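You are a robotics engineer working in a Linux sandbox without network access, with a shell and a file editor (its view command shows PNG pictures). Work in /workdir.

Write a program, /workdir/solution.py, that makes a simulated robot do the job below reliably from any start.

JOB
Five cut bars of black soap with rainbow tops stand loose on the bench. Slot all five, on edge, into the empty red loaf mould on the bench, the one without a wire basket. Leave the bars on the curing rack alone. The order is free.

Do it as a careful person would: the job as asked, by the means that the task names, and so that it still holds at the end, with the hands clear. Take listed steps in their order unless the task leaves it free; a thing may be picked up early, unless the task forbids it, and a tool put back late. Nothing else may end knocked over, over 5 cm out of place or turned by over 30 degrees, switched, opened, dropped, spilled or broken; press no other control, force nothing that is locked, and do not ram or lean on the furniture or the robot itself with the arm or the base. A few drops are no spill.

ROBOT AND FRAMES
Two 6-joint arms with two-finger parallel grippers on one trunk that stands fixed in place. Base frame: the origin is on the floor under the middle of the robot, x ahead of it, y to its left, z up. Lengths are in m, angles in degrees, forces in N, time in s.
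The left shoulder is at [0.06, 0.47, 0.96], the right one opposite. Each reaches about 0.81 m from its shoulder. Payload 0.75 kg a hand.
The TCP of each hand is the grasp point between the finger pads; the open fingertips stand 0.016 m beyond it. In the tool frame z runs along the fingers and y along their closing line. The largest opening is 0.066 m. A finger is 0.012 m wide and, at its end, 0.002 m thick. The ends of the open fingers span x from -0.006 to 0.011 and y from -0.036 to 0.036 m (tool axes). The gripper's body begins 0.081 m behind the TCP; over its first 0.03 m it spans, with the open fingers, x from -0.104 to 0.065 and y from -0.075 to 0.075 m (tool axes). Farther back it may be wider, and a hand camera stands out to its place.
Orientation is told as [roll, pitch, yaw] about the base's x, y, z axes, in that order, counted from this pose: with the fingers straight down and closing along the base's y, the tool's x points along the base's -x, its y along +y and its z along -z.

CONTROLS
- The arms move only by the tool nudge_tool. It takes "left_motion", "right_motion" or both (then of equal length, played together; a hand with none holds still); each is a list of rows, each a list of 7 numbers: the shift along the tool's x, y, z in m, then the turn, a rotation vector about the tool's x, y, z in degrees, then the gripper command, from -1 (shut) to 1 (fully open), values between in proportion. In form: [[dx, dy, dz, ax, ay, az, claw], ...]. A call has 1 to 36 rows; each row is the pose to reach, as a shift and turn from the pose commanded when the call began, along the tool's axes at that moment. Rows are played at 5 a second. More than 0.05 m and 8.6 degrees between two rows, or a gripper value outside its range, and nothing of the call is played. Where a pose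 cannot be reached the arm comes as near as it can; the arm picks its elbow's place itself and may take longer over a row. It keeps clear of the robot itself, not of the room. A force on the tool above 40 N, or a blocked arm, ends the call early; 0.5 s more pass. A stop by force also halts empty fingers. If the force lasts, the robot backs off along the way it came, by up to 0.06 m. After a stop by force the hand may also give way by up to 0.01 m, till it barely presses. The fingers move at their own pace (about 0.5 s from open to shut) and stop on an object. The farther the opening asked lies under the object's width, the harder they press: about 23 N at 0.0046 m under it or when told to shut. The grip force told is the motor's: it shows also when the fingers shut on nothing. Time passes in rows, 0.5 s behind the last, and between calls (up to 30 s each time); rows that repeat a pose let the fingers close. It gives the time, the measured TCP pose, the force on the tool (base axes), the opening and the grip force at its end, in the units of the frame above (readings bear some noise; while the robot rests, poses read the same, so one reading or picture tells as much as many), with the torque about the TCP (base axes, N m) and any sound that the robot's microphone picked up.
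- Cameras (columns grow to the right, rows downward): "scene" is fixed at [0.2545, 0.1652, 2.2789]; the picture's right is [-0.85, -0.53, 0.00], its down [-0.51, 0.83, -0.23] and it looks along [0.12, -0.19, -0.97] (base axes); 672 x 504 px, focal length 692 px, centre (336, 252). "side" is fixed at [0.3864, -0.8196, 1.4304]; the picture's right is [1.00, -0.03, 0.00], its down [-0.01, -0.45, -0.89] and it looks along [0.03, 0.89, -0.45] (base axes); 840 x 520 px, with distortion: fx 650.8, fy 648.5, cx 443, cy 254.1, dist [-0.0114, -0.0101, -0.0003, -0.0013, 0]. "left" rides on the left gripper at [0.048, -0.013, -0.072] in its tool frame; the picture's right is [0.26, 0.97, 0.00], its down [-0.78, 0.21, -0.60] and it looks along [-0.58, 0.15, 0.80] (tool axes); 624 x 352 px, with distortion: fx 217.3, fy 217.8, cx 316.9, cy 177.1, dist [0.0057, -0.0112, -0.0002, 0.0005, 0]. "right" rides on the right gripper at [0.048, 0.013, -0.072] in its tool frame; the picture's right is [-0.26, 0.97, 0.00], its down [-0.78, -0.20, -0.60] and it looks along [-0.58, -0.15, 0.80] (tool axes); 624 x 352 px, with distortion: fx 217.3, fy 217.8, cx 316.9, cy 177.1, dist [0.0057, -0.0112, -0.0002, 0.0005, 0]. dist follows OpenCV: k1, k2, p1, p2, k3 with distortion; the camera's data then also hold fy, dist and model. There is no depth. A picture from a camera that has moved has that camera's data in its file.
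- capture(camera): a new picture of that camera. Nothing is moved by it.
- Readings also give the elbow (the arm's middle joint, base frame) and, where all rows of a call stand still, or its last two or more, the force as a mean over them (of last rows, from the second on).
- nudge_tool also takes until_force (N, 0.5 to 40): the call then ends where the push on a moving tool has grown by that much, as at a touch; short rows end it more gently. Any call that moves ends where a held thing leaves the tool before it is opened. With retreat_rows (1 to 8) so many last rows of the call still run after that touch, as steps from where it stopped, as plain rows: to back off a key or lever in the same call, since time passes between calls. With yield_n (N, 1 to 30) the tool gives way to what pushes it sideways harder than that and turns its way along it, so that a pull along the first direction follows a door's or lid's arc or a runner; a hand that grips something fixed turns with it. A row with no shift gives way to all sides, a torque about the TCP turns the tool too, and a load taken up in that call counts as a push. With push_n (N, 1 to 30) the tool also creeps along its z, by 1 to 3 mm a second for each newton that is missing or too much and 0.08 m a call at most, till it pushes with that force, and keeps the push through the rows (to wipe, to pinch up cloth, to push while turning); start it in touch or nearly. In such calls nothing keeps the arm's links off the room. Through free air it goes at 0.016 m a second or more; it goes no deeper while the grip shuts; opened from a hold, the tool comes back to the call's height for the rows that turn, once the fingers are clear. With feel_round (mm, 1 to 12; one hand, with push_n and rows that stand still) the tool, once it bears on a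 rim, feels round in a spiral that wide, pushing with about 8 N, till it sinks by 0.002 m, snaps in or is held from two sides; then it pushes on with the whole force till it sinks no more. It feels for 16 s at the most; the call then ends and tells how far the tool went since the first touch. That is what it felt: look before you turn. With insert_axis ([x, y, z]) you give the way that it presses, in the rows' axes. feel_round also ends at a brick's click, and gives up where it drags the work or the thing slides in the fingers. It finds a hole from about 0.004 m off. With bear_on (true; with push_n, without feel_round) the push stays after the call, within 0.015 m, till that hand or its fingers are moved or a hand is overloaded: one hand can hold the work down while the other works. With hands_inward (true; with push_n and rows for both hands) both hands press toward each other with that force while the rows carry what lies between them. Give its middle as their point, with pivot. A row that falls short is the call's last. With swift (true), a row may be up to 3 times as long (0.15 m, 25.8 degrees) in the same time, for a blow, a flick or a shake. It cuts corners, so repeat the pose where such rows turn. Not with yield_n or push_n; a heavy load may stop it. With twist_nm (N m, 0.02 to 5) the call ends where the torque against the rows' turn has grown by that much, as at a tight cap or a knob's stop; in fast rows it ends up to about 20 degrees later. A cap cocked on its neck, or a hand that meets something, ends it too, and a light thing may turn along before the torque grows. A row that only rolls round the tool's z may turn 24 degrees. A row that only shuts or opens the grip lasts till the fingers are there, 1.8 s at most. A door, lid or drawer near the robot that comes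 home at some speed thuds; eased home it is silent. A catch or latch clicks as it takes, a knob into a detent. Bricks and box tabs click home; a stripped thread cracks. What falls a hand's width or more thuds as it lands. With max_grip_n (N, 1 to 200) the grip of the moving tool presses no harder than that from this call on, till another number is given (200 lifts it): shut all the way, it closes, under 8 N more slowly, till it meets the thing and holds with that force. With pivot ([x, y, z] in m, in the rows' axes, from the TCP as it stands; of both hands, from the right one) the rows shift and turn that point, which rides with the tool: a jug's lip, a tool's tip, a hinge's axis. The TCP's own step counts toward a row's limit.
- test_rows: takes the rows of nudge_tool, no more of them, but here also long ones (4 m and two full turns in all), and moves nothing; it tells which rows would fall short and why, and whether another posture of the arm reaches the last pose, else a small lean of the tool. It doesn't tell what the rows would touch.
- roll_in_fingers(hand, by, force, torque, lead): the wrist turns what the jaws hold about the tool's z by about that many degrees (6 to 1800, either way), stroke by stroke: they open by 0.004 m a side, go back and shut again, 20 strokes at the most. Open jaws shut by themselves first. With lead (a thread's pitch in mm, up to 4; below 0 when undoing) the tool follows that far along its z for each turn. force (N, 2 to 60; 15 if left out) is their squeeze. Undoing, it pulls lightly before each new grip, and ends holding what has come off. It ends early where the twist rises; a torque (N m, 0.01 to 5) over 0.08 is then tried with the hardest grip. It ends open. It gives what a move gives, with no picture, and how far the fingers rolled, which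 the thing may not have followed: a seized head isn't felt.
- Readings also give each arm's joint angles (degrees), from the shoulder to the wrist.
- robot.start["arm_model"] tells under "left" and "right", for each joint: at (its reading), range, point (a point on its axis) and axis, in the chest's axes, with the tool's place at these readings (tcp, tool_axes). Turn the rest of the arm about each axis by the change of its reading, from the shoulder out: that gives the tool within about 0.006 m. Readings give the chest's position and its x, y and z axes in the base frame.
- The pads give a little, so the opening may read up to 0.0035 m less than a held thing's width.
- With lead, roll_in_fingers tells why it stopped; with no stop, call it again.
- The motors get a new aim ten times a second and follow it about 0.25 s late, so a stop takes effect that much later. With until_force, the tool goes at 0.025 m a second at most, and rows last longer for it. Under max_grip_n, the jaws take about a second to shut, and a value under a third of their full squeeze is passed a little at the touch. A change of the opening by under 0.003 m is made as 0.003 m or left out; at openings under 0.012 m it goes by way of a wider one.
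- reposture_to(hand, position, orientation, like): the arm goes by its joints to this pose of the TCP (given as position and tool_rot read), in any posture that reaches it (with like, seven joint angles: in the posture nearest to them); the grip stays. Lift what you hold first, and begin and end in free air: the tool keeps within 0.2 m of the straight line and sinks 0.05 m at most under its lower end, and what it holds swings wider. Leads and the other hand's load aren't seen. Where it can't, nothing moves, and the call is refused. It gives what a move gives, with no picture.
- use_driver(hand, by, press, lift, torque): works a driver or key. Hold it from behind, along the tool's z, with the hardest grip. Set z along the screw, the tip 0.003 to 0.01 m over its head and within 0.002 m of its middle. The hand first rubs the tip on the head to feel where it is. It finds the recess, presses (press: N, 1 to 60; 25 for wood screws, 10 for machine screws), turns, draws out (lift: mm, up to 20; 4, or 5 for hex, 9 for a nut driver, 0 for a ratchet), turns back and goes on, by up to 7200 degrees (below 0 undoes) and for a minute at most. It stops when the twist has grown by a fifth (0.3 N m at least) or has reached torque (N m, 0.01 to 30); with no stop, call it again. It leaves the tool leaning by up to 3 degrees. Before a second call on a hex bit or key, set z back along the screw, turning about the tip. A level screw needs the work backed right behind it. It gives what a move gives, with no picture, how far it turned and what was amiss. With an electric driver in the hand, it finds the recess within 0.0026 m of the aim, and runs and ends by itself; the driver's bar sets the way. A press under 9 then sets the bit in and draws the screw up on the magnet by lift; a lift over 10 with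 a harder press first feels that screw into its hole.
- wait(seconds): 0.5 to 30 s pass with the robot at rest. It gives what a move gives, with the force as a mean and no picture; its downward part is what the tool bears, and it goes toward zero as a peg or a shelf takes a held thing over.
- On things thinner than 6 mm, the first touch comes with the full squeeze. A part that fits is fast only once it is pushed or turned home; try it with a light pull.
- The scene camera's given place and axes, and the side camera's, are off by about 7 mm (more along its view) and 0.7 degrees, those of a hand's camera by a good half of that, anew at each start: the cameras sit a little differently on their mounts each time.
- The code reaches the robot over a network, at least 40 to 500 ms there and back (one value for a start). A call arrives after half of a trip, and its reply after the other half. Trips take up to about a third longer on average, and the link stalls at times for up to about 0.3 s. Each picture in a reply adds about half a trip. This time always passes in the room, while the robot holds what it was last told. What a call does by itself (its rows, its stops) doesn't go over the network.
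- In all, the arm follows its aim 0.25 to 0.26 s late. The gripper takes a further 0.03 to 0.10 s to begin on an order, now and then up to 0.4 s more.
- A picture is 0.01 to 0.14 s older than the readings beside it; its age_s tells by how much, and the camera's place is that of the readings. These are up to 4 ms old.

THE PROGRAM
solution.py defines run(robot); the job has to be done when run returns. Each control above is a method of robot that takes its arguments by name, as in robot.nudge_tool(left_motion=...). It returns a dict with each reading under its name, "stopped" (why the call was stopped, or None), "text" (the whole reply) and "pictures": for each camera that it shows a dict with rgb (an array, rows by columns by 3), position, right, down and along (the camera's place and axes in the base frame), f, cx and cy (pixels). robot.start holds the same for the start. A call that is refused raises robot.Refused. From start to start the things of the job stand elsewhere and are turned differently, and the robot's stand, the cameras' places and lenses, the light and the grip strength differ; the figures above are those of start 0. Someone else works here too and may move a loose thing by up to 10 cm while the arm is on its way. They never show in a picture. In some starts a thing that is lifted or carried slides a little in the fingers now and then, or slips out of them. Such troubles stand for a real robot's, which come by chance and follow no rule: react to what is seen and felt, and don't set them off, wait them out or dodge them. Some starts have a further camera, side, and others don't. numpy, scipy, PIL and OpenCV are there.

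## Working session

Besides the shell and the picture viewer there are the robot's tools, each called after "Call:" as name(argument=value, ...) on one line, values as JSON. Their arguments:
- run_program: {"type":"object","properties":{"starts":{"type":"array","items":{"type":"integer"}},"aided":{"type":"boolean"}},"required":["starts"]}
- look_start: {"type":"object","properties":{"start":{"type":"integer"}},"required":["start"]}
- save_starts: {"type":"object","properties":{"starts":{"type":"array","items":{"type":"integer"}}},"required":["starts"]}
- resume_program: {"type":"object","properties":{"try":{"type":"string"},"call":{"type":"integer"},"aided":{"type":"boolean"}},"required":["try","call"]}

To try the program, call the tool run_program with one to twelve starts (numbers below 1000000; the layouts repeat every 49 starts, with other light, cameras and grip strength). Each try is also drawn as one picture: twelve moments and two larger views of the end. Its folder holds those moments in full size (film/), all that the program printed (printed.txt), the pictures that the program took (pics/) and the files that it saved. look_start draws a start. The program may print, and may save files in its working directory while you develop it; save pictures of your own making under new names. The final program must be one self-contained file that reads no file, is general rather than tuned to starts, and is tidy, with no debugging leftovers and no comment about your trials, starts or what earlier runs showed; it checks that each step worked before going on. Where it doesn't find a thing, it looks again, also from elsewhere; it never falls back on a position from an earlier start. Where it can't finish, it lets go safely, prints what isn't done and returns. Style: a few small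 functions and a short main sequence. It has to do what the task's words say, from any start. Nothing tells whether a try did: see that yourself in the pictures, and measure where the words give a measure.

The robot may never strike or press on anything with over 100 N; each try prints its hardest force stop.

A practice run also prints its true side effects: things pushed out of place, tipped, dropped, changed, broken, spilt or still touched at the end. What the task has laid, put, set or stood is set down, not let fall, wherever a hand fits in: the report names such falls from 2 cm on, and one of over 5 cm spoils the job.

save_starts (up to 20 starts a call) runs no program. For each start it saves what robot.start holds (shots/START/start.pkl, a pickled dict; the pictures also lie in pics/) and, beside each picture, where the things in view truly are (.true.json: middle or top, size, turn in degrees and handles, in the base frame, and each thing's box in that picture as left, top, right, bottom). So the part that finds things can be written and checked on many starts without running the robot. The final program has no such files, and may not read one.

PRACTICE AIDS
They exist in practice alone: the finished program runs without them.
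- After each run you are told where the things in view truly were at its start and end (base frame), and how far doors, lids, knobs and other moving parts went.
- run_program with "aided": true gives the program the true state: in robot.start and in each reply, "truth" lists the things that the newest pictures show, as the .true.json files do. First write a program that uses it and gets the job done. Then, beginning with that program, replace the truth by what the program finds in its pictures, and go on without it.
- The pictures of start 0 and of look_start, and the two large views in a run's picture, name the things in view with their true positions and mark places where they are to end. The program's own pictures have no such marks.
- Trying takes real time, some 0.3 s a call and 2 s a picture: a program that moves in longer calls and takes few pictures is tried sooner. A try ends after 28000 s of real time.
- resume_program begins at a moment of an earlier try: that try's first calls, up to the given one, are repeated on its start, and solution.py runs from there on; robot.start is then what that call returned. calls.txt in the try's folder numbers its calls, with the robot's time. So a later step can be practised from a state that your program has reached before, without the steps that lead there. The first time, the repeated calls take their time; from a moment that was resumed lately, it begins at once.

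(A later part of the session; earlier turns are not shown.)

```bash
cd /workdir/dev; cat src/c_arm.py src/d_plan.py
```

```text
# ---------------------------------------------------------------- the arms

SHOULDER = {'left': np.array([0.06, 0.47, 0.96]), 'right': np.array([0.06, -0.47, 0.96])}
UPPER_ARM, FOREARM, HAND = 0.3059, 0.300, 0.1997
JOINT_RANGE = np.array([[-170, -85, 3, -170, -100, -173], [170, 78, 160, 170, 124, 173]])
JOINT_DOUBT = np.array([1.2, 0.7, 0.7, 2.5, 2.5, 2.5])      # degrees by which the readings may be off
FRICTION = np.array([0.12, 0.1, 0.41, 0.14, 0.19, 0.16])     # degrees by which a joint trails its command
SAG = np.array([0, 3.8, 1.0, 4.5, 3.7, 0])                  # and sinks, for each metre of the hand's leverage
OPEN = 0.066
FINGERTIP = np.array([0.0045, 0, 0.016])
CLEAR = 0.12                # a height over the bench that clears the mould and the bars
# The two edges of an open finger that its camera sees against the background: start, end, outward direction.
FINGER_EDGES = np.array([[(0.0100, 0.0336, 0.012), (0.0166, 0.0475, -0.02), (1, 1, 0)],
                         [(-0.0006, 0.0324, 0.012), (-0.0116, 0.0353, -0.02), (-1, -1, 0)]])


def joints(side, tool):
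    """Angles from the shoulder to the wrist that put the tool there, or nearest to it."""
    wrist = tool.p - HAND * tool.R[:, 2] - SHOULDER[side]
    d = min(np.linalg.norm(wrist), UPPER_ARM + FOREARM - 0.002)
    heading, slope = np.arctan2(wrist[1], wrist[0]), np.arctan2(np.hypot(*wrist[:2]), wrist[2])
    upper = slope - np.arccos((UPPER_ARM ** 2 + d * d - FOREARM ** 2) / (2 * UPPER_ARM * d))
    fore = slope + np.arccos((FOREARM ** 2 + d * d - UPPER_ARM ** 2) / (2 * FOREARM * d))
    hand = Rotation.from_euler('ZY', [heading, fore]).inv() * Rotation.from_matrix(tool.R)
    return np.degrees([heading, upper, fore - upper, *hand.as_euler('ZYZ')])


def tool_at(side, q):
    upper, fore = (Rotation.from_euler('ZY', [q[0], a], degrees=True).as_matrix() for a in (q[1], q[1] + q[2]))
    R = fore @ Rotation.from_euler('ZYZ', q[3:], degrees=True).as_matrix()
    return Pose(SHOULDER[side] + UPPER_ARM * upper[:, 2] + FOREARM * fore[:, 2] + HAND * R[:, 2], R)


def stretch(side, tool):
    return np.linalg.norm(tool.p - HAND * tool.R[:, 2] - SHOULDER[side])


def within_reach(side, tool, most=0.55):
    """The pose, drawn level towards the shoulder as far as need be."""
    inward = unit((SHOULDER[side] - tool.p + HAND * tool.R[:, 2]) * (1, 1, 0))
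    return next((tool + inward * d for d in np.arange(0, 0.3, 0.002) if stretch(side, tool + inward * d) < most), tool)


def lag(side, q, way):
    """How far from their commands the joints come to rest after turning this way."""
    heights = np.array([tool_at(side, q + d)(Z * -0.1)[2] for d in np.eye(7, 6)])
    lever = np.degrees(heights[6] - heights[:6])
    shoulder = np.eye(6)[1]
    return SAG * lever - 0.38 * shoulder - way * (FRICTION + 2.2 * shoulder * abs(lever))


def stairs(at, step, way):
    """A step of the joints in parts, each with the ways in which they turn.

    In a nearly straight arm, the friction of shoulder and elbow reads as a great force while they turn opposite ways.
    So there they take turns, the one that lifts first."""
    if at[2] + min(step[2], 0) > 45 or way[1] == way[2]:
        return [(step, way)]
    senses = sorted(set(way[1:3][step[1:3] != 0])) or [way[1]]
    count = int(min(abs(step[1]), abs(step[2]) / 2)) + 1
    parts = []
    for sense in senses:
        ways = np.r_[way[0], sense, sense, way[3:]]
        share = np.where(np.isin(range(6), (1, 2)), way == sense, 1 / len(senses))
        parts += [(0 * step, ways), (share * step / count, ways)]
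    return parts * count


def line(a, b, step, angle=4):
    """Poses from a to b, without a."""
    rotation = turn_vector(b.R @ a.R.T)
    n = int(max(np.linalg.norm(b.p - a.p) / step, np.linalg.norm(rotation) / angle)) + 1
    return [Pose(a.p + (b.p - a.p) * t, turn(rotation * t) @ a.R) for t in np.arange(1, n + 1) / n]


def finger_corners(gap):
    """The two fingers, each as the corners of a wedge in the tool frame."""
    wedge = [(x, gap / 2 + y, z) for xs, ys, z in (((-0.002, 0.011), (0, 0.003), 0.016), ((-0.029, 0.025), (0.007, 0.030), -0.047))
             for x in xs for y in ys]
    return [np.array(wedge) * (1, sign, 1) for sign in (1, -1)]


def hand_points(gap):
    """Points all over the fingers, the rail, the cameras' housings and the wrist."""
    fingers = [np.linspace(f[:4], f[4:], 12).reshape(-1, 3) for f in finger_corners(gap)]
    rail = list(product((-0.022, 0.018), np.linspace(-0.075, 0.075, 9), [-0.074]))
    housings = [(x, y, z) for x, z in ((-0.04, -0.085), (-0.07, -0.1), (-0.103, -0.094), (-0.118, -0.118), (0.06, -0.075))
                for y in (-0.024, 0, 0.024)]
    wrist = list(product((-0.028, 0.028), (-0.028, 0.028), (-0.12, -0.16, -0.2)))
    return np.vstack([*fingers, rail, housings, wrist])


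class Arm:
    """One arm. It makes up for its joints' friction and for what their readings are off by."""

    def __init__(self, robot, side):
        self.robot, self.side, self.outward = robot, side, np.sign(SHOULDER[side][1])
        self.error, self.bias, self.way = np.zeros((3, 6))
        self.claw, self.held, self.imprint = 1.0, None, None
        self.read(robot.start)
        self.eye = self.reading.inverse() @ View(robot.start['pictures'][side]).camera
        self.rest(robot.start)

    def read(self, reply):
        R = Rotation.from_euler('xyz', reply[self.side + '_tool_rot'], degrees=True).as_matrix()
        self.reading = Pose(np.array(reply[self.side + '_position']), R * (-1, 1, -1))
        self.angles = joints(self.side, self.reading)
        self.gap = reply[self.side + '_finger_gap']
        if self.gap < 0.015:
            self.held = None

    def rest(self, reply):
        """Command the arm to where it is, so that the pose from which its rows count is known."""
        self.read(reply)
        self.aim = self.reading
        with suppress(self.robot.Refused):
            self.read(self.robot.reposture_to(hand=self.side, position=reply[self.side + '_position'],
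                                              orientation=reply[self.side + '_tool_rot'],
                                              like=reply[self.side + '_joint angles']))

    @property
    def pose(self):
        return tool_at(self.side, self.angles + self.error)

    @property
    def grip(self):
        """The tool in the frame of the held bar, whose x points to the wrist."""
        expect(self.held, 'the bar has slipped out')
        return facing(self.held, -X).inverse()

    def play(self, aims, **options):
        """Run through these commanded poses; False if the arm was stopped or fell short."""
        for first in range(0, len(aims), 20):
            part = aims[first:first + 20]
            steps = [self.aim.inverse() @ aim for aim in part]
            rows = [[*s.p.tolist(), *turn_vector(s.R).tolist(), self.claw] for s in steps]
            reply = self.robot.nudge_tool(**{self.side + '_motion': rows}, **options)
            if reply['stopped'] or 'out of reach' in reply['text']:
                self.rest(reply)
                return False
            self.read(reply)
            self.aim = part[-1]
        return True

    def follow(self, path, learn=0.3):
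        """Run through joint angles, each joint led by what it lags in the way that it turns."""
        at, aims = self.angles, [self.aim]
        for goal in path - self.error:
            step = np.where(abs(goal - at) > 0.1, goal - at, 0)
            for part, self.way in stairs(at, step, np.where(step, np.sign(step), self.way)):
                at = at + part
                command = (at - lag(self.side, at, self.way) - self.bias).clip(*JOINT_RANGE)
                aims += line(aims[-1], tool_at(self.side, command), 0.045, 8)
        done = self.play(aims[1:] + aims[-1:])
        if done:
            self.bias += learn * np.clip(self.angles - at, -1, 1)
        return done

    def move(self, *goals, step=0.03, **options):
        """Straight from goal to goal."""
        poses = [self.pose]
        for goal in goals:
            poses += line(poses[-1], goal, step)
        return self.follow(np.array([joints(self.side, p) for p in poses[1:]]), **options)

    def headroom(self, tool):
        """How high the lowest point of the hand and its load would be over the bench."""
        load = [self.held(box_corners(BAR))] if self.held else []
        return tool(np.vstack([hand_points(self.gap), *load]))[:, 2].min() - BENCH

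    def rise(self, slant=0 * X):
        """Up and out of everything on the bench, so far sideways for each metre."""
        start = self.pose
        for k, most in enumerate(np.maximum(stretch(self.side, start), (0.58, 0.58, 0, 0, 0))):
            lack = CLEAR - self.headroom(self.pose)
            if lack < 0.008:
                return
            heights = self.pose.p[2] - start.p[2] + (lack + 0.005 * k) * np.array([0.3, 0.6, 1])
            self.move(*(within_reach(self.side, start + (Z + slant) * h, most) for h in heights), step=0.02, learn=0)
        raise Setback('the hand does not come up')

    def swing(self, goal):
        """By the joints, so that the wrist never winds past its stop, and in an arch over the things on the bench."""
        for _ in range(3):
            self.rise()
            if self.angles[2] < 45:
                self.move(within_reach(self.side, self.pose))
            a, b = self.angles + self.error, joints(self.side, goal)
            t = np.linspace(0, 1, int(np.linalg.norm((b - a) * (1.2, 1.2, 1, 0.9, 0.9, 0.9)) / 6) + 2)
            for arch in range(0, 30, 3):
                path = a + np.outer(t, b - a) - np.outer(arch * np.sqrt(abs(np.sin(np.pi * t))), np.eye(6)[1])
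                heights = [self.headroom(tool_at(self.side, q)) for q in path]
                if min(heights) >= min(heights[0], heights[-1], 0.145) - 0.001:
                    break
            if self.follow(path[1:]):
                return
        raise Setback('the arm is held up')

    def park(self):
        """Out to the side, clear of the bench and of the view from above."""
        self.swing(tool_at(self.side, [70 * self.outward, -5, 85, 0, 92, np.clip(self.angles[5], -160, 160)]))

    def look_round(self):
        """Views of this arm's half of the bench."""
        self.claw, views = 1.0, []
        for bearing, roll in np.array([(-70, -45), (-40, -45), (-10, -90)]) * self.outward:
            self.swing(tool_at(self.side, [bearing, -20, 70, 0, 105, roll]))
            views.append(self.look())
        self.park()
        return views

    def fingers(self, gap, **options):
        self.claw = 2 * gap / OPEN - 1
        return self.play([self.aim] * 3, **options)

    def look(self):
        view = View(self.robot.capture(camera=self.side)['pictures'][self.side])
        view.camera = self.pose @ self.eye
        for corners in finger_corners(self.gap):
            view.hide(self.pose(corners))
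        return view

    def find_fingers(self, views):
        """Work out how the camera sits from the open fingers' outlines in pictures that it took."""
        view = View(views[-1].data)
        view.camera = self.eye
        dark = np.min([v.dark for v in views], axis=0)
        edges = [edge * (1, sign, 1) for edge in FINGER_EDGES for sign in (1, -1)]
        fingers, marks = fit(view, pose(), lambda f, reach: edge_marks(view, f, edges, dark, view.free, reach, 0.003),
                             (14, 8, 4, 2), 0.003, 0.3)
        print('   fingers', self.side, fmt(fingers), len(marks))  #D
        if len(marks) > 25:
            self.eye = fingers.inverse() @ self.eye

    def take(self, bar):
        """Note how a bar lies in the fingers that have just shut on it."""
        view, held = self.look(), self.pose.inverse() @ bar
        held = Pose(np.zeros(3), align(held.R[:, 1], Y * np.sign(held.R[1, 1]))) @ held
        bar, marks = fit_bar(view, self.pose @ (held + -Y * held.p[1]), (8, 5, 3, 2), 0.003, 0.3)
        self.held, self.imprint = self.pose.inverse() @ bar, imprint(view, bar)
        shot('take', view, [(bar, BAR, marks)])  #D

    def track(self):
        """Look, and follow the held bar as it slides and turns between the pads."""
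        expect(self.held, 'the bar has slipped out')
        view, tool = self.look(), self.pose

        def slid(x):
            return pose((x[0] / 1000, 0, x[1] / 1000), Y * x[2]) @ self.held

        def mismatch(x):
            return 1 - imprint(view, tool @ slid(x)) @ self.imprint

        start = min(product(range(-14, 15, 2), range(-8, 17, 4), range(-42, 43, 6)), key=mismatch)
        best = minimize(mismatch, start, method='Nelder-Mead',
                        options=dict(initial_simplex=start + 2 * np.eye(4, 3), xatol=0.05, fatol=1e-4))
        print('      track', np.round(best.x, 1), round(best.fun, 2), 'gap', self.gap)  #D
        if best.fun >= 0.5: shot('untracked', view, [])  #D
        expect(best.fun < 0.5, 'the bar does not show in the fingers')
        self.held = slid(best.x)
        view.hide((tool @ self.held)(box_corners(BAR_BOX + Y * 0.002)))
        return view


# ---------------------------------------------------------------- planning

TIP, LEAN = 11, 12          # degrees by which one end and one side of a bar lead into the mould
PLAY, PUSH = 0.008, 0.003   # how far from its wall that end comes down, and how far it is then led past it
# Ways to fill the mould: a cost, each bar's lean away from the one before, their spacing, and the farthest place of entry.
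ROWS = ((1.5, 6, 0.047, 0.1), (2.5, 10, 0.041, 0.1), (3.5, 14, 0.036, 0.025), (5, 14, 0.036, -0.011), (6.5, 14, 0.036, -0.047))
HOLDS = list(product((12, 18, 25, 32, 39, 45), (0.060, 0.068)))      # the tool's tilt, and its height on the bar
RELAY = 6                   # the cost of first setting a bar down elsewhere
FOOT = flat_grid((0, 0), BAR[:2] / 2, 0, 0.0125).reshape(-1, 3)

Grip = namedtuple('Grip', 'side way tool gap')
Slot = namedtuple('Slot', 'entry seat lean spacing')
Row = namedtuple('Row', 'cost mould slots')


def rows(mould):
    """All ways to fill the mould, from either end. Where a place is too far, the bar goes in nearer and slides along the
    floor, pushing those before it."""
    found = []
    for half, (cost, lean, spacing, farthest) in product((0, 180), ROWS):
        slots = [Slot(min(p, farthest), min(p, farthest + spacing), lean, spacing) for p in spacing * np.arange(3, -1, -1) - 0.047]
        turned = mould @ pose(rotation=Z * half)
        found.append(Row(cost + (turned.R[0, 0] < -0.5), turned, slots + [Slot(-0.096, -0.096, 3, 0.049)]))
    return found


def clearance(points, boxes):
    least = 1.0
    for frame, size in boxes:
        out = abs(frame.inverse()(points) - Z * size[2] / 2) - size / 2
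        least = min(least, (np.linalg.norm(np.maximum(out, 0), axis=1) + np.minimum(out.max(1), 0)).min())
    return least


def long_walls(mould):
    thickness = (MOULD[1] - HOLLOW[1]) / 2
    return [(mould @ pose(Y * sign * (HOLLOW[1] + thickness) / 2), np.array([MOULD[0], thickness, MOULD[2]])) for sign in (1, -1)]


def crowding(tool, gap, boxes, room=0.010):
    left = clearance(tool(hand_points(gap)), boxes)
    return (max(room - left, 0) / 0.006) ** 2 + (max(0.002 - left, 0) / 0.002) ** 2


def strain(side, tool):
    """0 for an easy pose, above 1 for a hard one, infinite beyond the arm's range."""
    d = stretch(side, tool)
    if d > 0.6:
        return np.inf
    bend, roll = abs(joints(side, tool)[4:])
    if bend > 123 or roll > 172:
        return np.inf
    return (np.maximum([(d - 0.53) / 0.028, (bend - 108) / 7, (30 - bend) / 10, (roll - 155) / 8], 0) ** 3).sum()


def hold(tilt, height, lean=0, twist=0):
    """The tool in the frame of a bar whose x points to the wrist. The more it tilts, the farther along it grips."""
    along = -0.004 - 0.0005 * max(tilt - 15, 0)
    return pose((along, 0, 0.056), Z * twist) @ pose(rotation=X * lean) @ pose(Z * (height - 0.056), Y * (180 + tilt))


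def in_slot(mould, along, lean, side, height=0.0, tip=0.0, play=0.0005):
    """A bar in its slot, its x to the wrist. The end on that side, which tips down, is this high over the floor
    and has this much play to its wall."""
    frame = facing(mould @ pose((along, 0, FLOOR), Z * 90), SHOULDER[side] - mould.p)
    away = np.sign(frame.R[:, 1] @ mould.R[:, 0])
    R = turn(Y * tip) @ turn(X * lean * away)
    corner = np.array([1, -away, 0]) * BAR / 2
    return frame @ Pose(np.array([HOLLOW[1] / 2 - play, corner[1], height]) - R @ corner, R)


def drawn_back(tool, way, point):
    """The tool shifted that way until its camera sees the point beyond the fingers."""
    normal = tool.R @ unit(X + 0.16 * Z)
    return tool + way * max((point - tool((0.048, 0, -0.072))) @ normal / (way @ normal), 0)


def placing_cost(side, tool, mould, slot, boxes=()):
    """How hard it is to reach a slot with the tool held so on the bar."""
    seated = in_slot(mould, slot.seat, slot.lean, side) @ tool
    entering = [in_slot(mould, slot.entry, LEAN, side, *way) @ tool for way in ((DEPTH + 0.008, TIP), (DEPTH - 0.012, 0))]
    cost = 2.5 * max(strain(side, p) for p in (seated, *entering))
    return cost if cost == np.inf else cost + crowding(seated, 0.033, boxes) + crowding(seated, 0.033, long_walls(mould), 0.007)


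def likeness(tool, others):
    return sum(np.exp(-(apart(tool, o) / 0.03) ** 2 - (turn_vector(tool.R.T @ o.R) ** 2).sum() / 15 ** 2) for o in others)


def best_grip(side, tilt, height, bar, boxes, failed=()):
    """The cost of the easiest grip on a bar with this arm and hold, and that grip. It shuns tool poses that have failed."""
    best = (np.inf, None)
    for lean, twist, way in product((0, 8, -8, 16, -16, 23, -23), (0, 12, -12), (bar.R[:, 0], -bar.R[:, 0])):
        cost = ((tilt - 26) / 16) ** 2 + (height - 0.06) * 90 + (lean / 9) ** 2 + abs(twist) / 15
        if cost < best[0]:
            tool = hold(tilt, height, lean, twist)
            cost += strain(side, facing(bar, way) @ tool + Z * 0.025) + 6 * likeness(facing(bar, way) @ tool, failed)
        if cost < best[0]:
            for spare in (0, 0.007, 0.02):
                gap = 0.035 + 0.0002 * (abs(lean) + abs(twist)) + spare
                total = cost + crowding(facing(bar, way) @ tool, gap, boxes) + 0.004 / (spare + 0.004)
                best = min(best, (total, Grip(side, way, tool, gap)), key=lambda b: b[0])
    return best


def plan(bench, choices):
    """Of these rows of slots the easiest to fill, the bar and grip to begin with, and whether it goes straight in."""
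    bars, ways = bench.bars, list(product(SHOULDER, HOLDS))
    now = [[best_grip(side, *held, bar, bench.solids(but=bar), bench.failed) for side, held in ways] for bar in bars]
    later = np.array([[best_grip(side, *held, bar, [(bench.mould, MOULD)])[0] for side, held in ways] for bar in bars])
    grip_costs = np.array([[cost for cost, _ in grips] for grips in now]) + [bench.mishaps[side] for side, _ in ways]
    passing_costs = grip_costs + [((tilt - 39) / 10) ** 2 for _, (tilt, _) in ways]
    plans = []
    for row in choices:
        first = grip_costs + [[placing_cost(side, hold(*held), row.mould, row.slots[0], bench.solids(but=bar)[1:])
                               for side, held in ways] for bar in bars]
        placing = np.array([[placing_cost(side, hold(*held), row.mould, slot) for side, held in ways] for slot in row.slots])
        direct = np.array([first, *(later + placing[1:, None])]).min(2)
        relayed = RELAY * (1 + bench.relays) + np.minimum(passing_costs.min(1) + placing.min(1, keepdims=True), 1000)
        relayed[0] += [1 + 10 * apart(bar, row.mould) for bar in bars]
        costs = np.minimum(direct, relayed)
        slot_order, bar_order = linear_sum_assignment(costs[:len(bars)])
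        k = bar_order[0]
        plans.append((row.cost + costs[slot_order, bar_order].sum(), row, k, first[k], relayed[0, k]))
    _, row, k, first, relayed = min(plans, key=lambda p: p[0])
    passing = now[k][passing_costs[k].argmin()][1]
    expect(passing, 'no hand reaches the bar')
    if first.min() > relayed:
        relayed = RELAY * (1 + bench.relays) + spare_place(passing.side, passing.tool, bench, row.slots[0], but=bars[k])[0]
    return (row, bars[k], passing, False) if first.min() > relayed else (row, bars[k], now[k][first.argmin()][1], True)


def spare_place(side, tool, bench, slot, but=None):
    """The bare place on the bench from which it's easiest to take the bar in the hand to its slot, and its cost."""
    boxes = bench.solids(but)
    takers = sorted((placing_cost(s, hold(*held), bench.mould, slot) + ((held[0] - 26) / 16) ** 2, s, held)
                    for s, held in product(SHOULDER, HOLDS[::2]))[:5]
    best = (np.inf, None)
    for x, y, yaw in product(bench.front + np.arange(0.03, 0.22, 0.02), np.arange(-0.3, 0.31, 0.02), range(0, 360, 15)):
        place = pose((x, y, BENCH), Z * yaw)
        foot = place(FOOT)
        cost = strain(side, place @ tool + Z * 0.025) + 0.01 / max(foot[:, 0].min() - bench.front, 1e-4)
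        if cost < best[0] and clearance(foot, boxes) > 0.02:
            cost += crowding(place @ tool, 0.036, boxes, 0.018) + 20 * (not is_bare(bench.view, place, (0.055, 0.025), bench.front))
            for (more, taker, held), half in product(takers, (0, 180)):
                again = place @ pose(rotation=Z * half) @ hold(*held)
                total = cost + min(more + strain(taker, again + Z * 0.025), 50)
                if total < best[0]:
                    best = min(best, (total + crowding(again, 0.042, boxes, 0.016), place), key=lambda b: b[0])
    print('   spare cost %.1f' % best[0])  #D
    return best


def slant_inward(bench, arm):
    """How a held bar can rise so that it comes away from the bench's front edge, where nothing is in the way."""
    bar = arm.pose @ arm.held
    points = np.vstack([arm.pose(hand_points(arm.gap)), bar(FOOT)])
    for way in (X, X + Y / 2, X - Y / 2, X + Y, X - Y):
        slant = way * np.clip((bench.front + 0.1 - bar.p[0]) / 0.1, 0, 0.8)
        if (clearance(np.vstack([points + (Z + slant) * h for h in np.arange(0.02, 0.1, 0.01)]), bench.solids()) > 0.015
                and strain(arm.side, arm.pose + (Z + slant) * 0.1) < 3):
            return slant
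    return 0 * X


def foot_edge(bar):
    """The edge on which a flat bar turns as it is raised, its x outward."""
    return pose((*bar.p[:2], BENCH), Z * np.degrees(np.arctan2(-bar.R[1, 2], -bar.R[0, 2])))


def raising(edge, tilt, roll, count):
    """The tool's way as it raises a flat bar past its balance. The bar is wider than the fingers open,
    so one fingertip goes behind its ridges while the other presses on its face, close to the foot."""
    held = (pose((-0.0057, 0, BAR[1]), Y * -13) @ pose(rotation=Z * 90 * roll) @ pose(rotation=Y * (180 + tilt))
            @ pose(Y * roll * OPEN / 2 - FINGERTIP))
    return [edge @ pose(X * (0.006 + 0.01 * t), Y * 78 * t) @ held for t in np.linspace(0, 1, count)]


def raising_cost(side, tools, boxes):
    cost = max(strain(side, tool) for tool in [tools[0] + Z * 0.03, *tools])
    if cost > 20 or abs(np.diff([joints(side, tool) for tool in tools], axis=0)).max() > 60:
        return np.inf
    return cost + max(crowding(tool, OPEN, boxes, 0.025) for tool in [*tools, tools[-1] @ pose(Z * -0.025)])


def plan_raising(bench, bar):
    """The arm, tilt and roll with which to raise a flat bar, and how far it is best slid before that."""
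    edge, boxes = foot_edge(bar), bench.solids(but=bar)
    body = bar(flat_grid((0, 0), (0.044, 0), 0, 0.011) + np.outer(np.linspace(0, 0.07, 8), Z)).reshape(-1, 3)
    places = flat_grid((bench.front + 0.15, 0), (0.09, 0.54), BENCH, 0.03).reshape(-1, 3)
    best = (np.inf,)
    for shift in sorted([0 * X, *(places - edge.p)], key=np.linalg.norm):
        there, way = edge + shift, np.linalg.norm(shift)
        cost = 2 * (way > 0.01) + 10 * way + 1.5 * bench.raises * (way < 0.05)
        swept = np.vstack([body + shift * t for t in np.linspace(0, 1, 20)])
        if (cost > best[0] or there(np.outer((-0.035, 0.035), X))[:, 0].min() < bench.front + 0.04
                or clearance(swept, boxes) < min(clearance(body, boxes) - 0.002, 0.015)
                or not is_bare(bench.view, there, (0.09, 0.06), bench.front)):
            continue
        for side, tilt, roll in product(SHOULDER, (0, 15, -15, 30, -30), (1, -1)):
            total = cost + (tilt / 25) ** 2 + raising_cost(side, raising(there, tilt, roll, 5), boxes)
            best = min(best, (total, side, tilt, roll, shift), key=lambda b: b[0])
    print('   raising cost %.1f' % best[0], best[1:], 'edge', fmt(edge))  #D
    expect(best[0] < 20, 'there is no room to raise the bar')
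    return best[1:]
```

```bash
cd /workdir/dev; cat src/e_steps.py
```

```text
# ---------------------------------------------------------------- the steps

def is_in(mould, bar):
    return np.all(abs(mould.inverse()(bar.p)[:2]) < HOLLOW[:2] / 2)


class Bench:
    """The mould and the bars as last seen, and the slots that are still to be filled."""

    def __init__(self, robot, arms):
        self.robot, self.arms = robot, arms
        self.offset = np.zeros(3)           # from where the scene camera sees a thing to where the hands find it
        self.view, self.mould, self.slots = None, None, None
        self.bars, self.slotted, self.fallen = [], [], []
        self.front = None                   # the bench is known to reach this near
        self.mishaps, self.failed = dict.fromkeys(SHOULDER, 0), []
        self.relays = self.raises = self.nudges = 0

    def solids(self, but=None):
        return [(self.mould, MOULD)] + [(bar, BAR_BOX) for bar in self.bars + self.fallen if bar is not but]

    def views(self):
        """The bench from the scene camera, and then from each hand."""
        self.view = View(self.robot.capture(camera='scene')['pictures']['scene'])
        self.view.camera += self.offset
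        yield self.view
        for arm in self.arms.values():
            yield from arm.look_round()

    def survey(self):
        mould, standing, views = None, [], []
        for view in self.views():
            views.append(view)
            mould = mould or find_mould(view)
            new = [bar for bar in find_rainbows(view, *WORKPLACE) if all(apart(bar, known) > 0.02 for known in standing)]
            standing += [bar for bar in new if mould and is_in(mould, bar) or not lies_flat(view, bar)]
            if mould and len(standing) >= COUNT:
                break
        expect(mould, 'the mould is not to be seen')
        self.mould = facing(mould, self.mould.R[:, 0] if self.mould else X)
        self.slotted = [bar for bar in standing[:COUNT] if is_in(mould, bar)]
        self.bars, self.fallen = [bar for bar in standing[:COUNT] if not is_in(mould, bar)], []
        for view in views:
            missing = COUNT - len(standing + self.fallen)
            if missing > 0 and self.front:
                self.hide_solids(view)
                self.fallen += find_fallen(view, (self.front + 0.16, 0), (0.18, WORKPLACE[1][1]))[:missing]
            shot('scene', view, [(mould, MOULD, None)] + [(b, BAR, None) for b in standing + self.fallen])  #D
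        self.hide_solids(self.view)
        print('SURVEY call', self.robot.n, 'loose', len(self.bars), 'in', len(self.slotted), 'flat', len(self.fallen), 'at', np.sort([round(self.mould.inverse()(b.p)[0] * 1e3) for b in self.slotted]))  #D

    def hide_solids(self, view):
        for frame, size in self.solids():
            view.hide(frame(box_corners(size)))


def viewpoint(side, mould, azimuth):
    """Where a hand points at the mould from so many degrees beside its shoulder and has it across its picture."""
    inward = turn(Z * azimuth) @ unit((mould.p - SHOULDER[side]) * (1, 1, 0))
    middle = mould(Z * MOULD[2])
    wrist = middle - 0.44 * unit(0.9 * inward - Z) - SHOULDER[side]
    wrist = SHOULDER[side] + unit(wrist) * np.clip(np.linalg.norm(wrist), 0.35, 0.54)
    pointing = unit(middle - wrist)
    along = mould.R[:, 0] * np.sign(mould.R[:, 0] @ np.cross(inward, Z))
    across = unit(along - pointing * (along @ pointing))
    tool = Pose(wrist + HAND * pointing, np.array([np.cross(across, pointing), across, pointing]).T)
    return tool_at(side, joints(side, tool @ pose(rotation=Z * 15 * np.sign(SHOULDER[side][1]))).clip(-165, 165))


def calibrate(bench):
    """Look at the mould from several sides with each hand, and work out what the joints' readings are off by."""
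    arms, before, looks = list(bench.arms.values()), bench.mould, []
    for k, arm in enumerate(arms):
        for azimuth in (-35, 0, 35):
            arm.swing(viewpoint(arm.side, bench.mould, azimuth))
            looks.append((k, arm.angles, arm.look()))
        arm.find_fingers([view for _, _, view in looks[-3:]])
        arm.park()

    def camera(x, k, angles):
        return tool_at(arms[k].side, angles + x[3:].reshape(2, 6)[k] * JOINT_DOUBT) @ arms[k].eye

    def mould(x):
        return before @ pose((*x[:2] * 0.015, 0), Z * x[2])

    def misses(x):
        seen = [mould(x).inverse() @ camera(x, k, angles) @ sighting for k, angles, sighting in sightings]
        rows = [np.r_[(s(Z * MOULD[2]) - Z * MOULD[2]) / 0.002, turn_vector(s.R) / 0.4] for s in seen]
        return np.concatenate([x, *(row / (1 + row @ row / 16) ** 0.25 for row in rows)])

    x = np.zeros(15)
    for rough in (True, False, False):
        sightings = []
        for k, angles, view in looks:
            view.camera = camera(x, k, angles)
            if rough:
                guess = find_red_box(view, bench.mould.p, (0.05, 0.05), heading(bench.mould) + np.arange(-12, 13, 3))[0]
                seen, marks = fit_mould(view, guess, (16, 10, 6, 3, 2), 0.02, 4)
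            else:
                seen, marks = fit_mould(view, mould(x), (8, 5, 3, 2), 0.004, 0.8)
            shot('cal', view, [(seen, MOULD, marks)])  #D
            print('   cal', k, len(marks), fmt(mould(x).inverse() @ seen))  #D
            if len(marks) > 80:
                sightings.append((k, angles, view.camera.inverse() @ seen))
        x = least_squares(misses, x).x
        print('   errors', np.round(x[3:].reshape(2, 6) * JOINT_DOUBT, 1).tolist(), 'mould', np.round(mould(x).p[:2], 3), '%.1f' % heading(mould(x)), 'rms', np.round(np.sqrt((misses(x)[15:].reshape(-1, 6) ** 2).mean(1)), 1))  #D
    bench.survey()
    expect(len({k for k, _, _ in sightings}) == 2 and apart(bench.mould, before) < 0.005, 'the hands did not see the mould well')
    for arm, error in zip(arms, x[3:].reshape(2, 6)):
        arm.error = error * JOINT_DOUBT
    bench.offset += mould(x).p - before.p
    bench.front = min(frame(box_corners(size))[:, 0].min() for frame, size in bench.solids()) + bench.offset[0]


def pick(bench, arm, bar, grip):
    """Look at a bar from close by, grip it from above and lift it."""
    def tool(height=0):
        return facing(seen, grip.way) @ grip.tool + Z * height

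    seen, arm.claw = bar, 1.0
    arm.swing(within_reach(arm.side, tool(0.085)))
    view = arm.look()
    around = find_rainbows(view, bar.p, (0.14, 0.14), least=0.83)
    same = [b for b in around if apart(b, bar) < 0.02 and b.R[:, 0] @ bar.R[:, 0] > 0.97]
    new = [(b, BAR_BOX) for b in around if all(apart(b, known) > 0.025 for known in bench.bars + bench.slotted)]
    shot('hover', view, [(b, BAR, None) for b in around])  #D
    expect(same and clearance(tool()(hand_points(grip.gap)), new) > 0.005, 'a bar is not where it was')
    seen, marks = fit_bar(view, same[0], (6, 3, 2), (0.005, 0.005, 0.002), (0, 0, 2))
    print('   hover', fmt(bar.inverse() @ seen), len(marks))  #D
    arm.fingers(grip.gap)
    arm.move(within_reach(arm.side, tool(0.065), 0.59), tool(0.04))
    view = arm.look()
    hovered, (seen, marks) = seen, fit_bar(view, seen, (6, 3, 2), 0.002, (0, 0, 1))
    shot('near', view, [(seen, BAR, marks)])  #D
    print('   near', fmt(hovered.inverse() @ seen), len(marks), 'tool', fmt(tool(0.04).inverse() @ arm.pose))  #D
    expect(len(ridge_marks(view, seen)) >= 4 and apart(seen, hovered) < 0.008, 'the bar is not under the hand')
    bench.failed.append(tool())
    arm.move(tool(), step=0.012, learn=0)
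    print('   down', np.round(facing(bar, grip.way).R.T @ (arm.pose.p - tool().p) * 1e3, 1))  #D
    expect(arm.pose.p[2] - tool().p[2] < 0.006, 'the fingers do not get down round the bar')
    arm.fingers(0)
    if not 0.021 < arm.gap < 0.030:
        arm.fingers(grip.gap)
        raise Setback('the fingers did not shut on the bar')
    arm.take(seen)
    bench.failed.pop()
    bench.bars = [other for other in bench.bars if other is not bar]
    print('   take', fmt(grip.tool @ facing(arm.held, -X)), 'gap', arm.gap, 'y %.1f' % (arm.held(Z * RIDGE_Z)[1] * 1e3))  #D
    arm.move(arm.pose @ pose(arm.held.R[:, 2] * 0.02), learn=0)
    arm.rise(slant_inward(bench, arm))


def let_go(arm, shift=0):
    arm.fingers(0.034)
    arm.held = None
    arm.move(arm.pose + shift + Z * 0.03, step=0.015, learn=0)


def sight(arm, mould, least_ends):
    """The mould as the hand sees it past the bar that it holds, or None."""
    view = arm.track()
    seen, marks = fit_mould(view, mould, (9, 5, 3, 2), (0.004, 0.004, 0.003), (0.5, 0.5, 1.5))
    sides, ends = (np.sum(abs(marks[:, k]) == MOULD[k] / 2) for k in (1, 0))
    tag = 'high' if least_ends else 'low'  #D
    shot(tag, view, [(seen, MOULD, marks), (arm.pose @ arm.held, BAR, None)])  #D
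    print('  ', tag, fmt(mould.inverse() @ seen), '%d/%d' % (sides, ends))  #D
    return upright(seen, MOULD[2]) if sides >= 20 and ends >= least_ends else None


def approach(bench, arm, slot):
    """Bring the held bar over its slot; the mould as seen from there."""
    def over(mould, along, height, tip, beyond):
        bar = in_slot(mould, along, LEAN, arm.side, DEPTH + height, tip, PLAY)
        back = in_slot(mould, 0, 0, arm.side).R[:, 0]
        return within_reach(arm.side, drawn_back(bar @ arm.grip, back, mould(Z * MOULD[2]) - back * beyond), 0.585)

    for along, height in ((0.4 * slot.entry, 0.045), (-0.02, 0.08), (slot.entry, 0.06)):
        expect(placing_cost(arm.side, arm.grip, bench.mould, slot) < 25, 'the slot is out of reach with this grip')
        arm.swing(over(bench.mould, along, height, 0, 0.01))
        mould = sight(arm, bench.mould, 10)
        if mould:
            arm.move(over(mould, slot.entry, 0.016, TIP, MOULD[1] / 2), step=0.02)
            mould = sight(arm, mould, 0)
        if mould:
            return mould
        print('Setback: NOMOULD')  #D
        bench.mould = facing(find_mould(next(bench.views())) or bench.mould, bench.mould.R[:, 0])
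    raise Setback('the mould is not where it was')


def ends(arm, mould, slot):
    """Look at the held bar: how deep in the mould its two ends are, and the play between the leading one and its wall."""
    arm.track()
    foot = (arm.pose @ arm.grip.inverse())(box_corners(BAR)[::2].reshape(2, 2, 3))
    far, near = in_slot(mould, slot.entry, 0, arm.side).inverse()(foot[[0, 1], foot[..., 2].argmin(1)])
    report(arm, 'ends %.0f %.0f play %.1f' % (1e3 * (DEPTH - near[2]), 1e3 * (DEPTH - far[2]), 1e3 * (HOLLOW[1] / 2 - near[0])), in_slot(mould, slot.entry, slot.lean, arm.side), mould)  #D
    return DEPTH - near[2], DEPTH - far[2], HOLLOW[1] / 2 - near[0]


def enter(arm, mould, slot):
    """Dip one end of the held bar into the mould, lay it against its wall and swing the other end in."""
    def tool(depth, tip, play, lean=LEAN):
        return in_slot(mould, slot.entry, lean, arm.side, DEPTH - depth, tip, play) @ arm.grip

    arm.move(tool(-0.012, TIP, PLAY), tool(-0.006, TIP, PLAY), step=0.008)
    arm.move(tool(0.0065, TIP, PLAY), tool(0.007, TIP * 0.8, -PUSH), step=0.003, learn=0)
    near, far, play = ends(arm, mould, slot)
    for _ in range(3):
        expect(near > 0, 'the bar has landed on the rim')
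        arm.move(tool(0.007, 3, play - PUSH), tool(0.017, 0, play - PUSH), step=0.003, learn=0)
        near, far, play = ends(arm, mould, slot)
        if min(near, far) > 0.008:
            return arm.move(tool(0.034, 0, play, slot.lean), step=0.008, learn=0)
    raise Setback('the bar has caught on the rim')


def lower(arm, mould, slot):
    """Take the bar down from wherever the walls have led it, slide it to its seat and let go."""
    along = mould.R[:, 0]
    for press in (0.005, 0.015, 0.025):
        bar = arm.pose @ arm.grip.inverse()
        floor = arm.pose + Z * (BENCH + FLOOR - bar(box_corners(BAR))[:, 2].min())
        rest = along @ (in_slot(mould, slot.seat, slot.lean, arm.side).p - bar.p)
        if slot.seat > slot.entry and rest > 0.004:
            arm.move(floor, floor + Z * 0.003 + along * (rest + 0.005), step=0.006, learn=0)
        arm.move(floor + along * rest + Z * -press, step=0.008, learn=0)
        if min(ends(arm, mould, slot)[:2]) > DEPTH - 0.008:
            print('   left')  #D
            return let_go(arm, along * 0.0004 * slot.lean)
    raise Setback('the bar does not go down to the floor')


def insert(bench, arm, slot):
    mould = approach(bench, arm, slot)
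    enter(arm, mould, slot)
    lower(arm, mould, slot)


def set_aside(bench, arm, slot):
    """Stand the held bar on a bare part of the bench."""
    with suppress(Setback):
        arm.track()
    tool = arm.grip
    tilt = np.degrees(np.arctan2(-tool.R[0, 2], -tool.R[2, 2]))
    tool = Pose(tool.p, turn(Y * min(52 - tilt, 0)) @ tool.R)
    _, place = spare_place(arm.side, tool, bench, slot)
    expect(place, 'there is no room to set the bar down')
    print('   ASIDE', fmt(place))  #D
    arm.swing(within_reach(arm.side, place @ tool + Z * 0.125))
    arm.move(place @ tool + Z * 0.025, step=0.02)
    arm.move(place @ tool + Z * -0.006, step=0.005, learn=0)
    expect(arm.pose.p[2] - (place @ tool).p[2] < 0.012, 'the bar does not get down to the bench')
    let_go(arm)


def stroke(bench, point, shift, boxes):
    """Set the shut fingertips of either hand down at a point and move them sideways."""
    def cost(side, tool):
        return 1 + tool.R[2, 2] + sum(strain(side, t + Z * 0.02) + crowding(t, 0, boxes, 0.015) for t in (tool, tool + shift))

    tools = [pose(point, Z * yaw) @ pose(rotation=Y * (180 + tilt)) @ pose(-FINGERTIP) for yaw in range(0, 360, 15) for tilt in (0, 15, 30, 45)]
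    side, tool = min(product(SHOULDER, tools), key=lambda way: cost(*way))
    expect(cost(side, tool) < 20, 'no hand reaches there')
    print('   STROKE', side, np.round(point, 3), np.round(shift, 3), '%.1f' % cost(side, tool))  #D
    arm = bench.arms[side]
    arm.claw = -1.0
    arm.swing(within_reach(side, tool + Z * (BENCH + CLEAR - point[2])))
    arm.move(tool + Z * 0.025, step=0.02)
    expect(arm.move(tool, tool + shift, step=0.008, learn=0), 'the fingertips are held up')
    arm.move(arm.pose + unit(shift) * -0.003 + Z * 0.03, learn=0)


def make_room(bench, bar):
    """Push the mould a little away from a bar that stands too close to it for a finger."""
    place = bench.mould.inverse()(bar.p) * (1, 1, 0)
    wall = np.clip(place, -MOULD / 2, MOULD / 2)
    away = bench.mould.R @ unit(wall - place)
    bench.nudges, bench.failed = bench.nudges + 1, []
    stroke(bench, bench.mould(wall + Z * (MOULD[2] - 0.01)) - away * 0.016, away * 0.027, [])


def lay_flat(bench, bar):
    """Draw over a bar that stands on end or upside down, to the side with more room."""
    def room(way):
        place = pose((*top[:2], BENCH)) + way * 0.07
        return min(clearance([place.p], boxes), place.p[0] - bench.front) - (not is_bare(bench.view, place, (0.04, 0.04), bench.front))

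    corners, boxes = bar(box_corners(BAR_SOLID)), bench.solids(but=bar)
    top = np.r_[corners.mean(0)[:2], corners[:, 2].max()]
    stroke(bench, top - Z * 0.006, 0.045 * max(bar.R[:, 1], -bar.R[:, 1], key=room), boxes)


def stand_up(bench, bar):
    """Raise a flat bar onto its foot; where that is too hard, slide it to a better place."""
    side, tilt, roll, shift = plan_raising(bench, bar)
    way = np.linalg.norm(shift)
    if way > 0.01:
        bench.raises = 0
        return stroke(bench, bar(Z * 0.033) + Z * 0.006, shift / np.ceil(way / 0.25), bench.solids(but=bar))
    print('   RAISE', side, tilt, roll)  #D
    arm = bench.arms[side]
    arm.claw = 1.0
    arm.swing(within_reach(side, raising(foot_edge(bar), tilt, roll, 1)[0] + Z * 0.11))
    view = arm.look()
    seen, score = fit_fallen(view, [bar])
    shot('fallen', view, [(seen, BAR, None)])  #D
    edge = foot_edge(seen)
    print('   fallen %.2f' % score, fmt(foot_edge(bar).inverse() @ edge))  #D
    expect(score > 0.9, 'the fallen bar is not where it was')
    bench.raises += 1
    tools = raising(edge, tilt, roll, 27)
    behind = tools[0] + edge.R[:, 0] * -0.018
    arm.move(behind + Z * 0.03, step=0.02)
    arm.move(behind + Z * 0.005, step=0.008)
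    odd_report(arm, edge, 'down')  #D
    arm.move(tools[0] + Z * 0.005, tools[0] + Z * -0.008, step=0.004, learn=0)
    arm.fingers(0.05, max_grip_n=6)
    odd_report(arm, edge, 'shut')  #D
    arm.move(*(tool + Z * -0.008 for tool in tools), learn=0)
    odd_report(arm, edge, 'tipped')  #D
    arm.fingers(OPEN, max_grip_n=200)
    back = arm.pose @ pose(Z * -0.025) + Z * 0.025
    arm.move(back, Pose(back.p + Z * 0.08, tools[16].R), step=0.012, learn=0)
    odd_report(arm, edge, 'away')  #D


def attempt(step, *arguments):
    """Whether a step has worked; if not, say why."""
    try:
        step(*arguments)
    except Setback as why:
        print('Setback:', why)
        return False
    return True


def slot_next(bench):
    """Take the next bar to its slot; where that is too hard, to a better place on the bench."""
    row, bar, grip, straight = plan(bench, [Row(0, bench.mould, bench.slots)] if bench.slots else rows(bench.mould))
    arm, bench.mould = bench.arms[grip.side], row.mould
    print(' PLAN', grip.side, 'bar', np.round(bar.p[:2], 3), 'grip', fmt(grip.tool @ pose(rotation=Y * 180)), 'gap %.3f' % grip.gap, 'slot', np.round(row.slots[0], 3), 'direct' if straight else 'RELAY')  #D
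    misses = sum(apart(bar, tool) < 0.04 for tool in bench.failed)
    if bench.nudges < 2 and clearance(bar(np.outer((0.5, -0.5), Y * BAR)), [(row.mould + Z * -0.01, MOULD)]) < (0.025 if misses else 0.008):
        return make_room(bench, bar)
    expect(misses < 4, 'the fingers find no room round the bar')
    slot = row.slots[0]
    before = min([row.mould.inverse()(b.p)[0] for b in bench.slotted], default=1)
    slot = slot._replace(entry=np.clip(before - slot.spacing + 0.003, 0.0018 * slot.lean - 0.107, slot.entry))
    pick(bench, arm, bar, grip)
    for _ in range(3 if straight else 0):
        if arm.held and attempt(insert, bench, arm, slot):
            bench.slots, bench.relays = row.slots[1:] or row.slots, 0
            return
    bench.mishaps[arm.side] += 2 * straight
    bench.relays += not straight
    set_aside(bench, arm, slot)


def clear_and_look(bench):
    for arm in bench.arms.values():
        if arm.held:
            set_aside(bench, arm, (bench.slots or rows(bench.mould)[0].slots)[0])
        arm.park()
    bench.survey()


def steps_left(bench):
    """What there is to do, the most promising first."""
    if bench.front is None:
        return [calibrate]
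    return ([slot_next] if bench.bars else []) + [partial(stand_up if abs(bar.R[2, 1]) > 0.5 else lay_flat, bar=bar) for bar in bench.fallen]


def run(robot):
    robot = Spy(robot)  #D
    bench, setbacks = Bench(robot, {side: Arm(robot, side) for side in SHOULDER}), 0
    for rounds_left in reversed(range(32)):
        if attempt(clear_and_look, bench):
            steps = steps_left(bench)
            if not steps or not rounds_left or setbacks >= 8:
                break
            setbacks = 0 if attempt(steps[setbacks // 2 % len(steps)], bench) else setbacks + 1
            if 'HOOK' in globals(): HOOK(bench)  #D
    robot.save()  #D
    missing = COUNT - len(bench.slotted)
    print(f'Not done: {missing} of the bars not seen on edge in the mould.' if missing else 'All five bars are on edge in the mould.')
    verdict(robot)  #D
```

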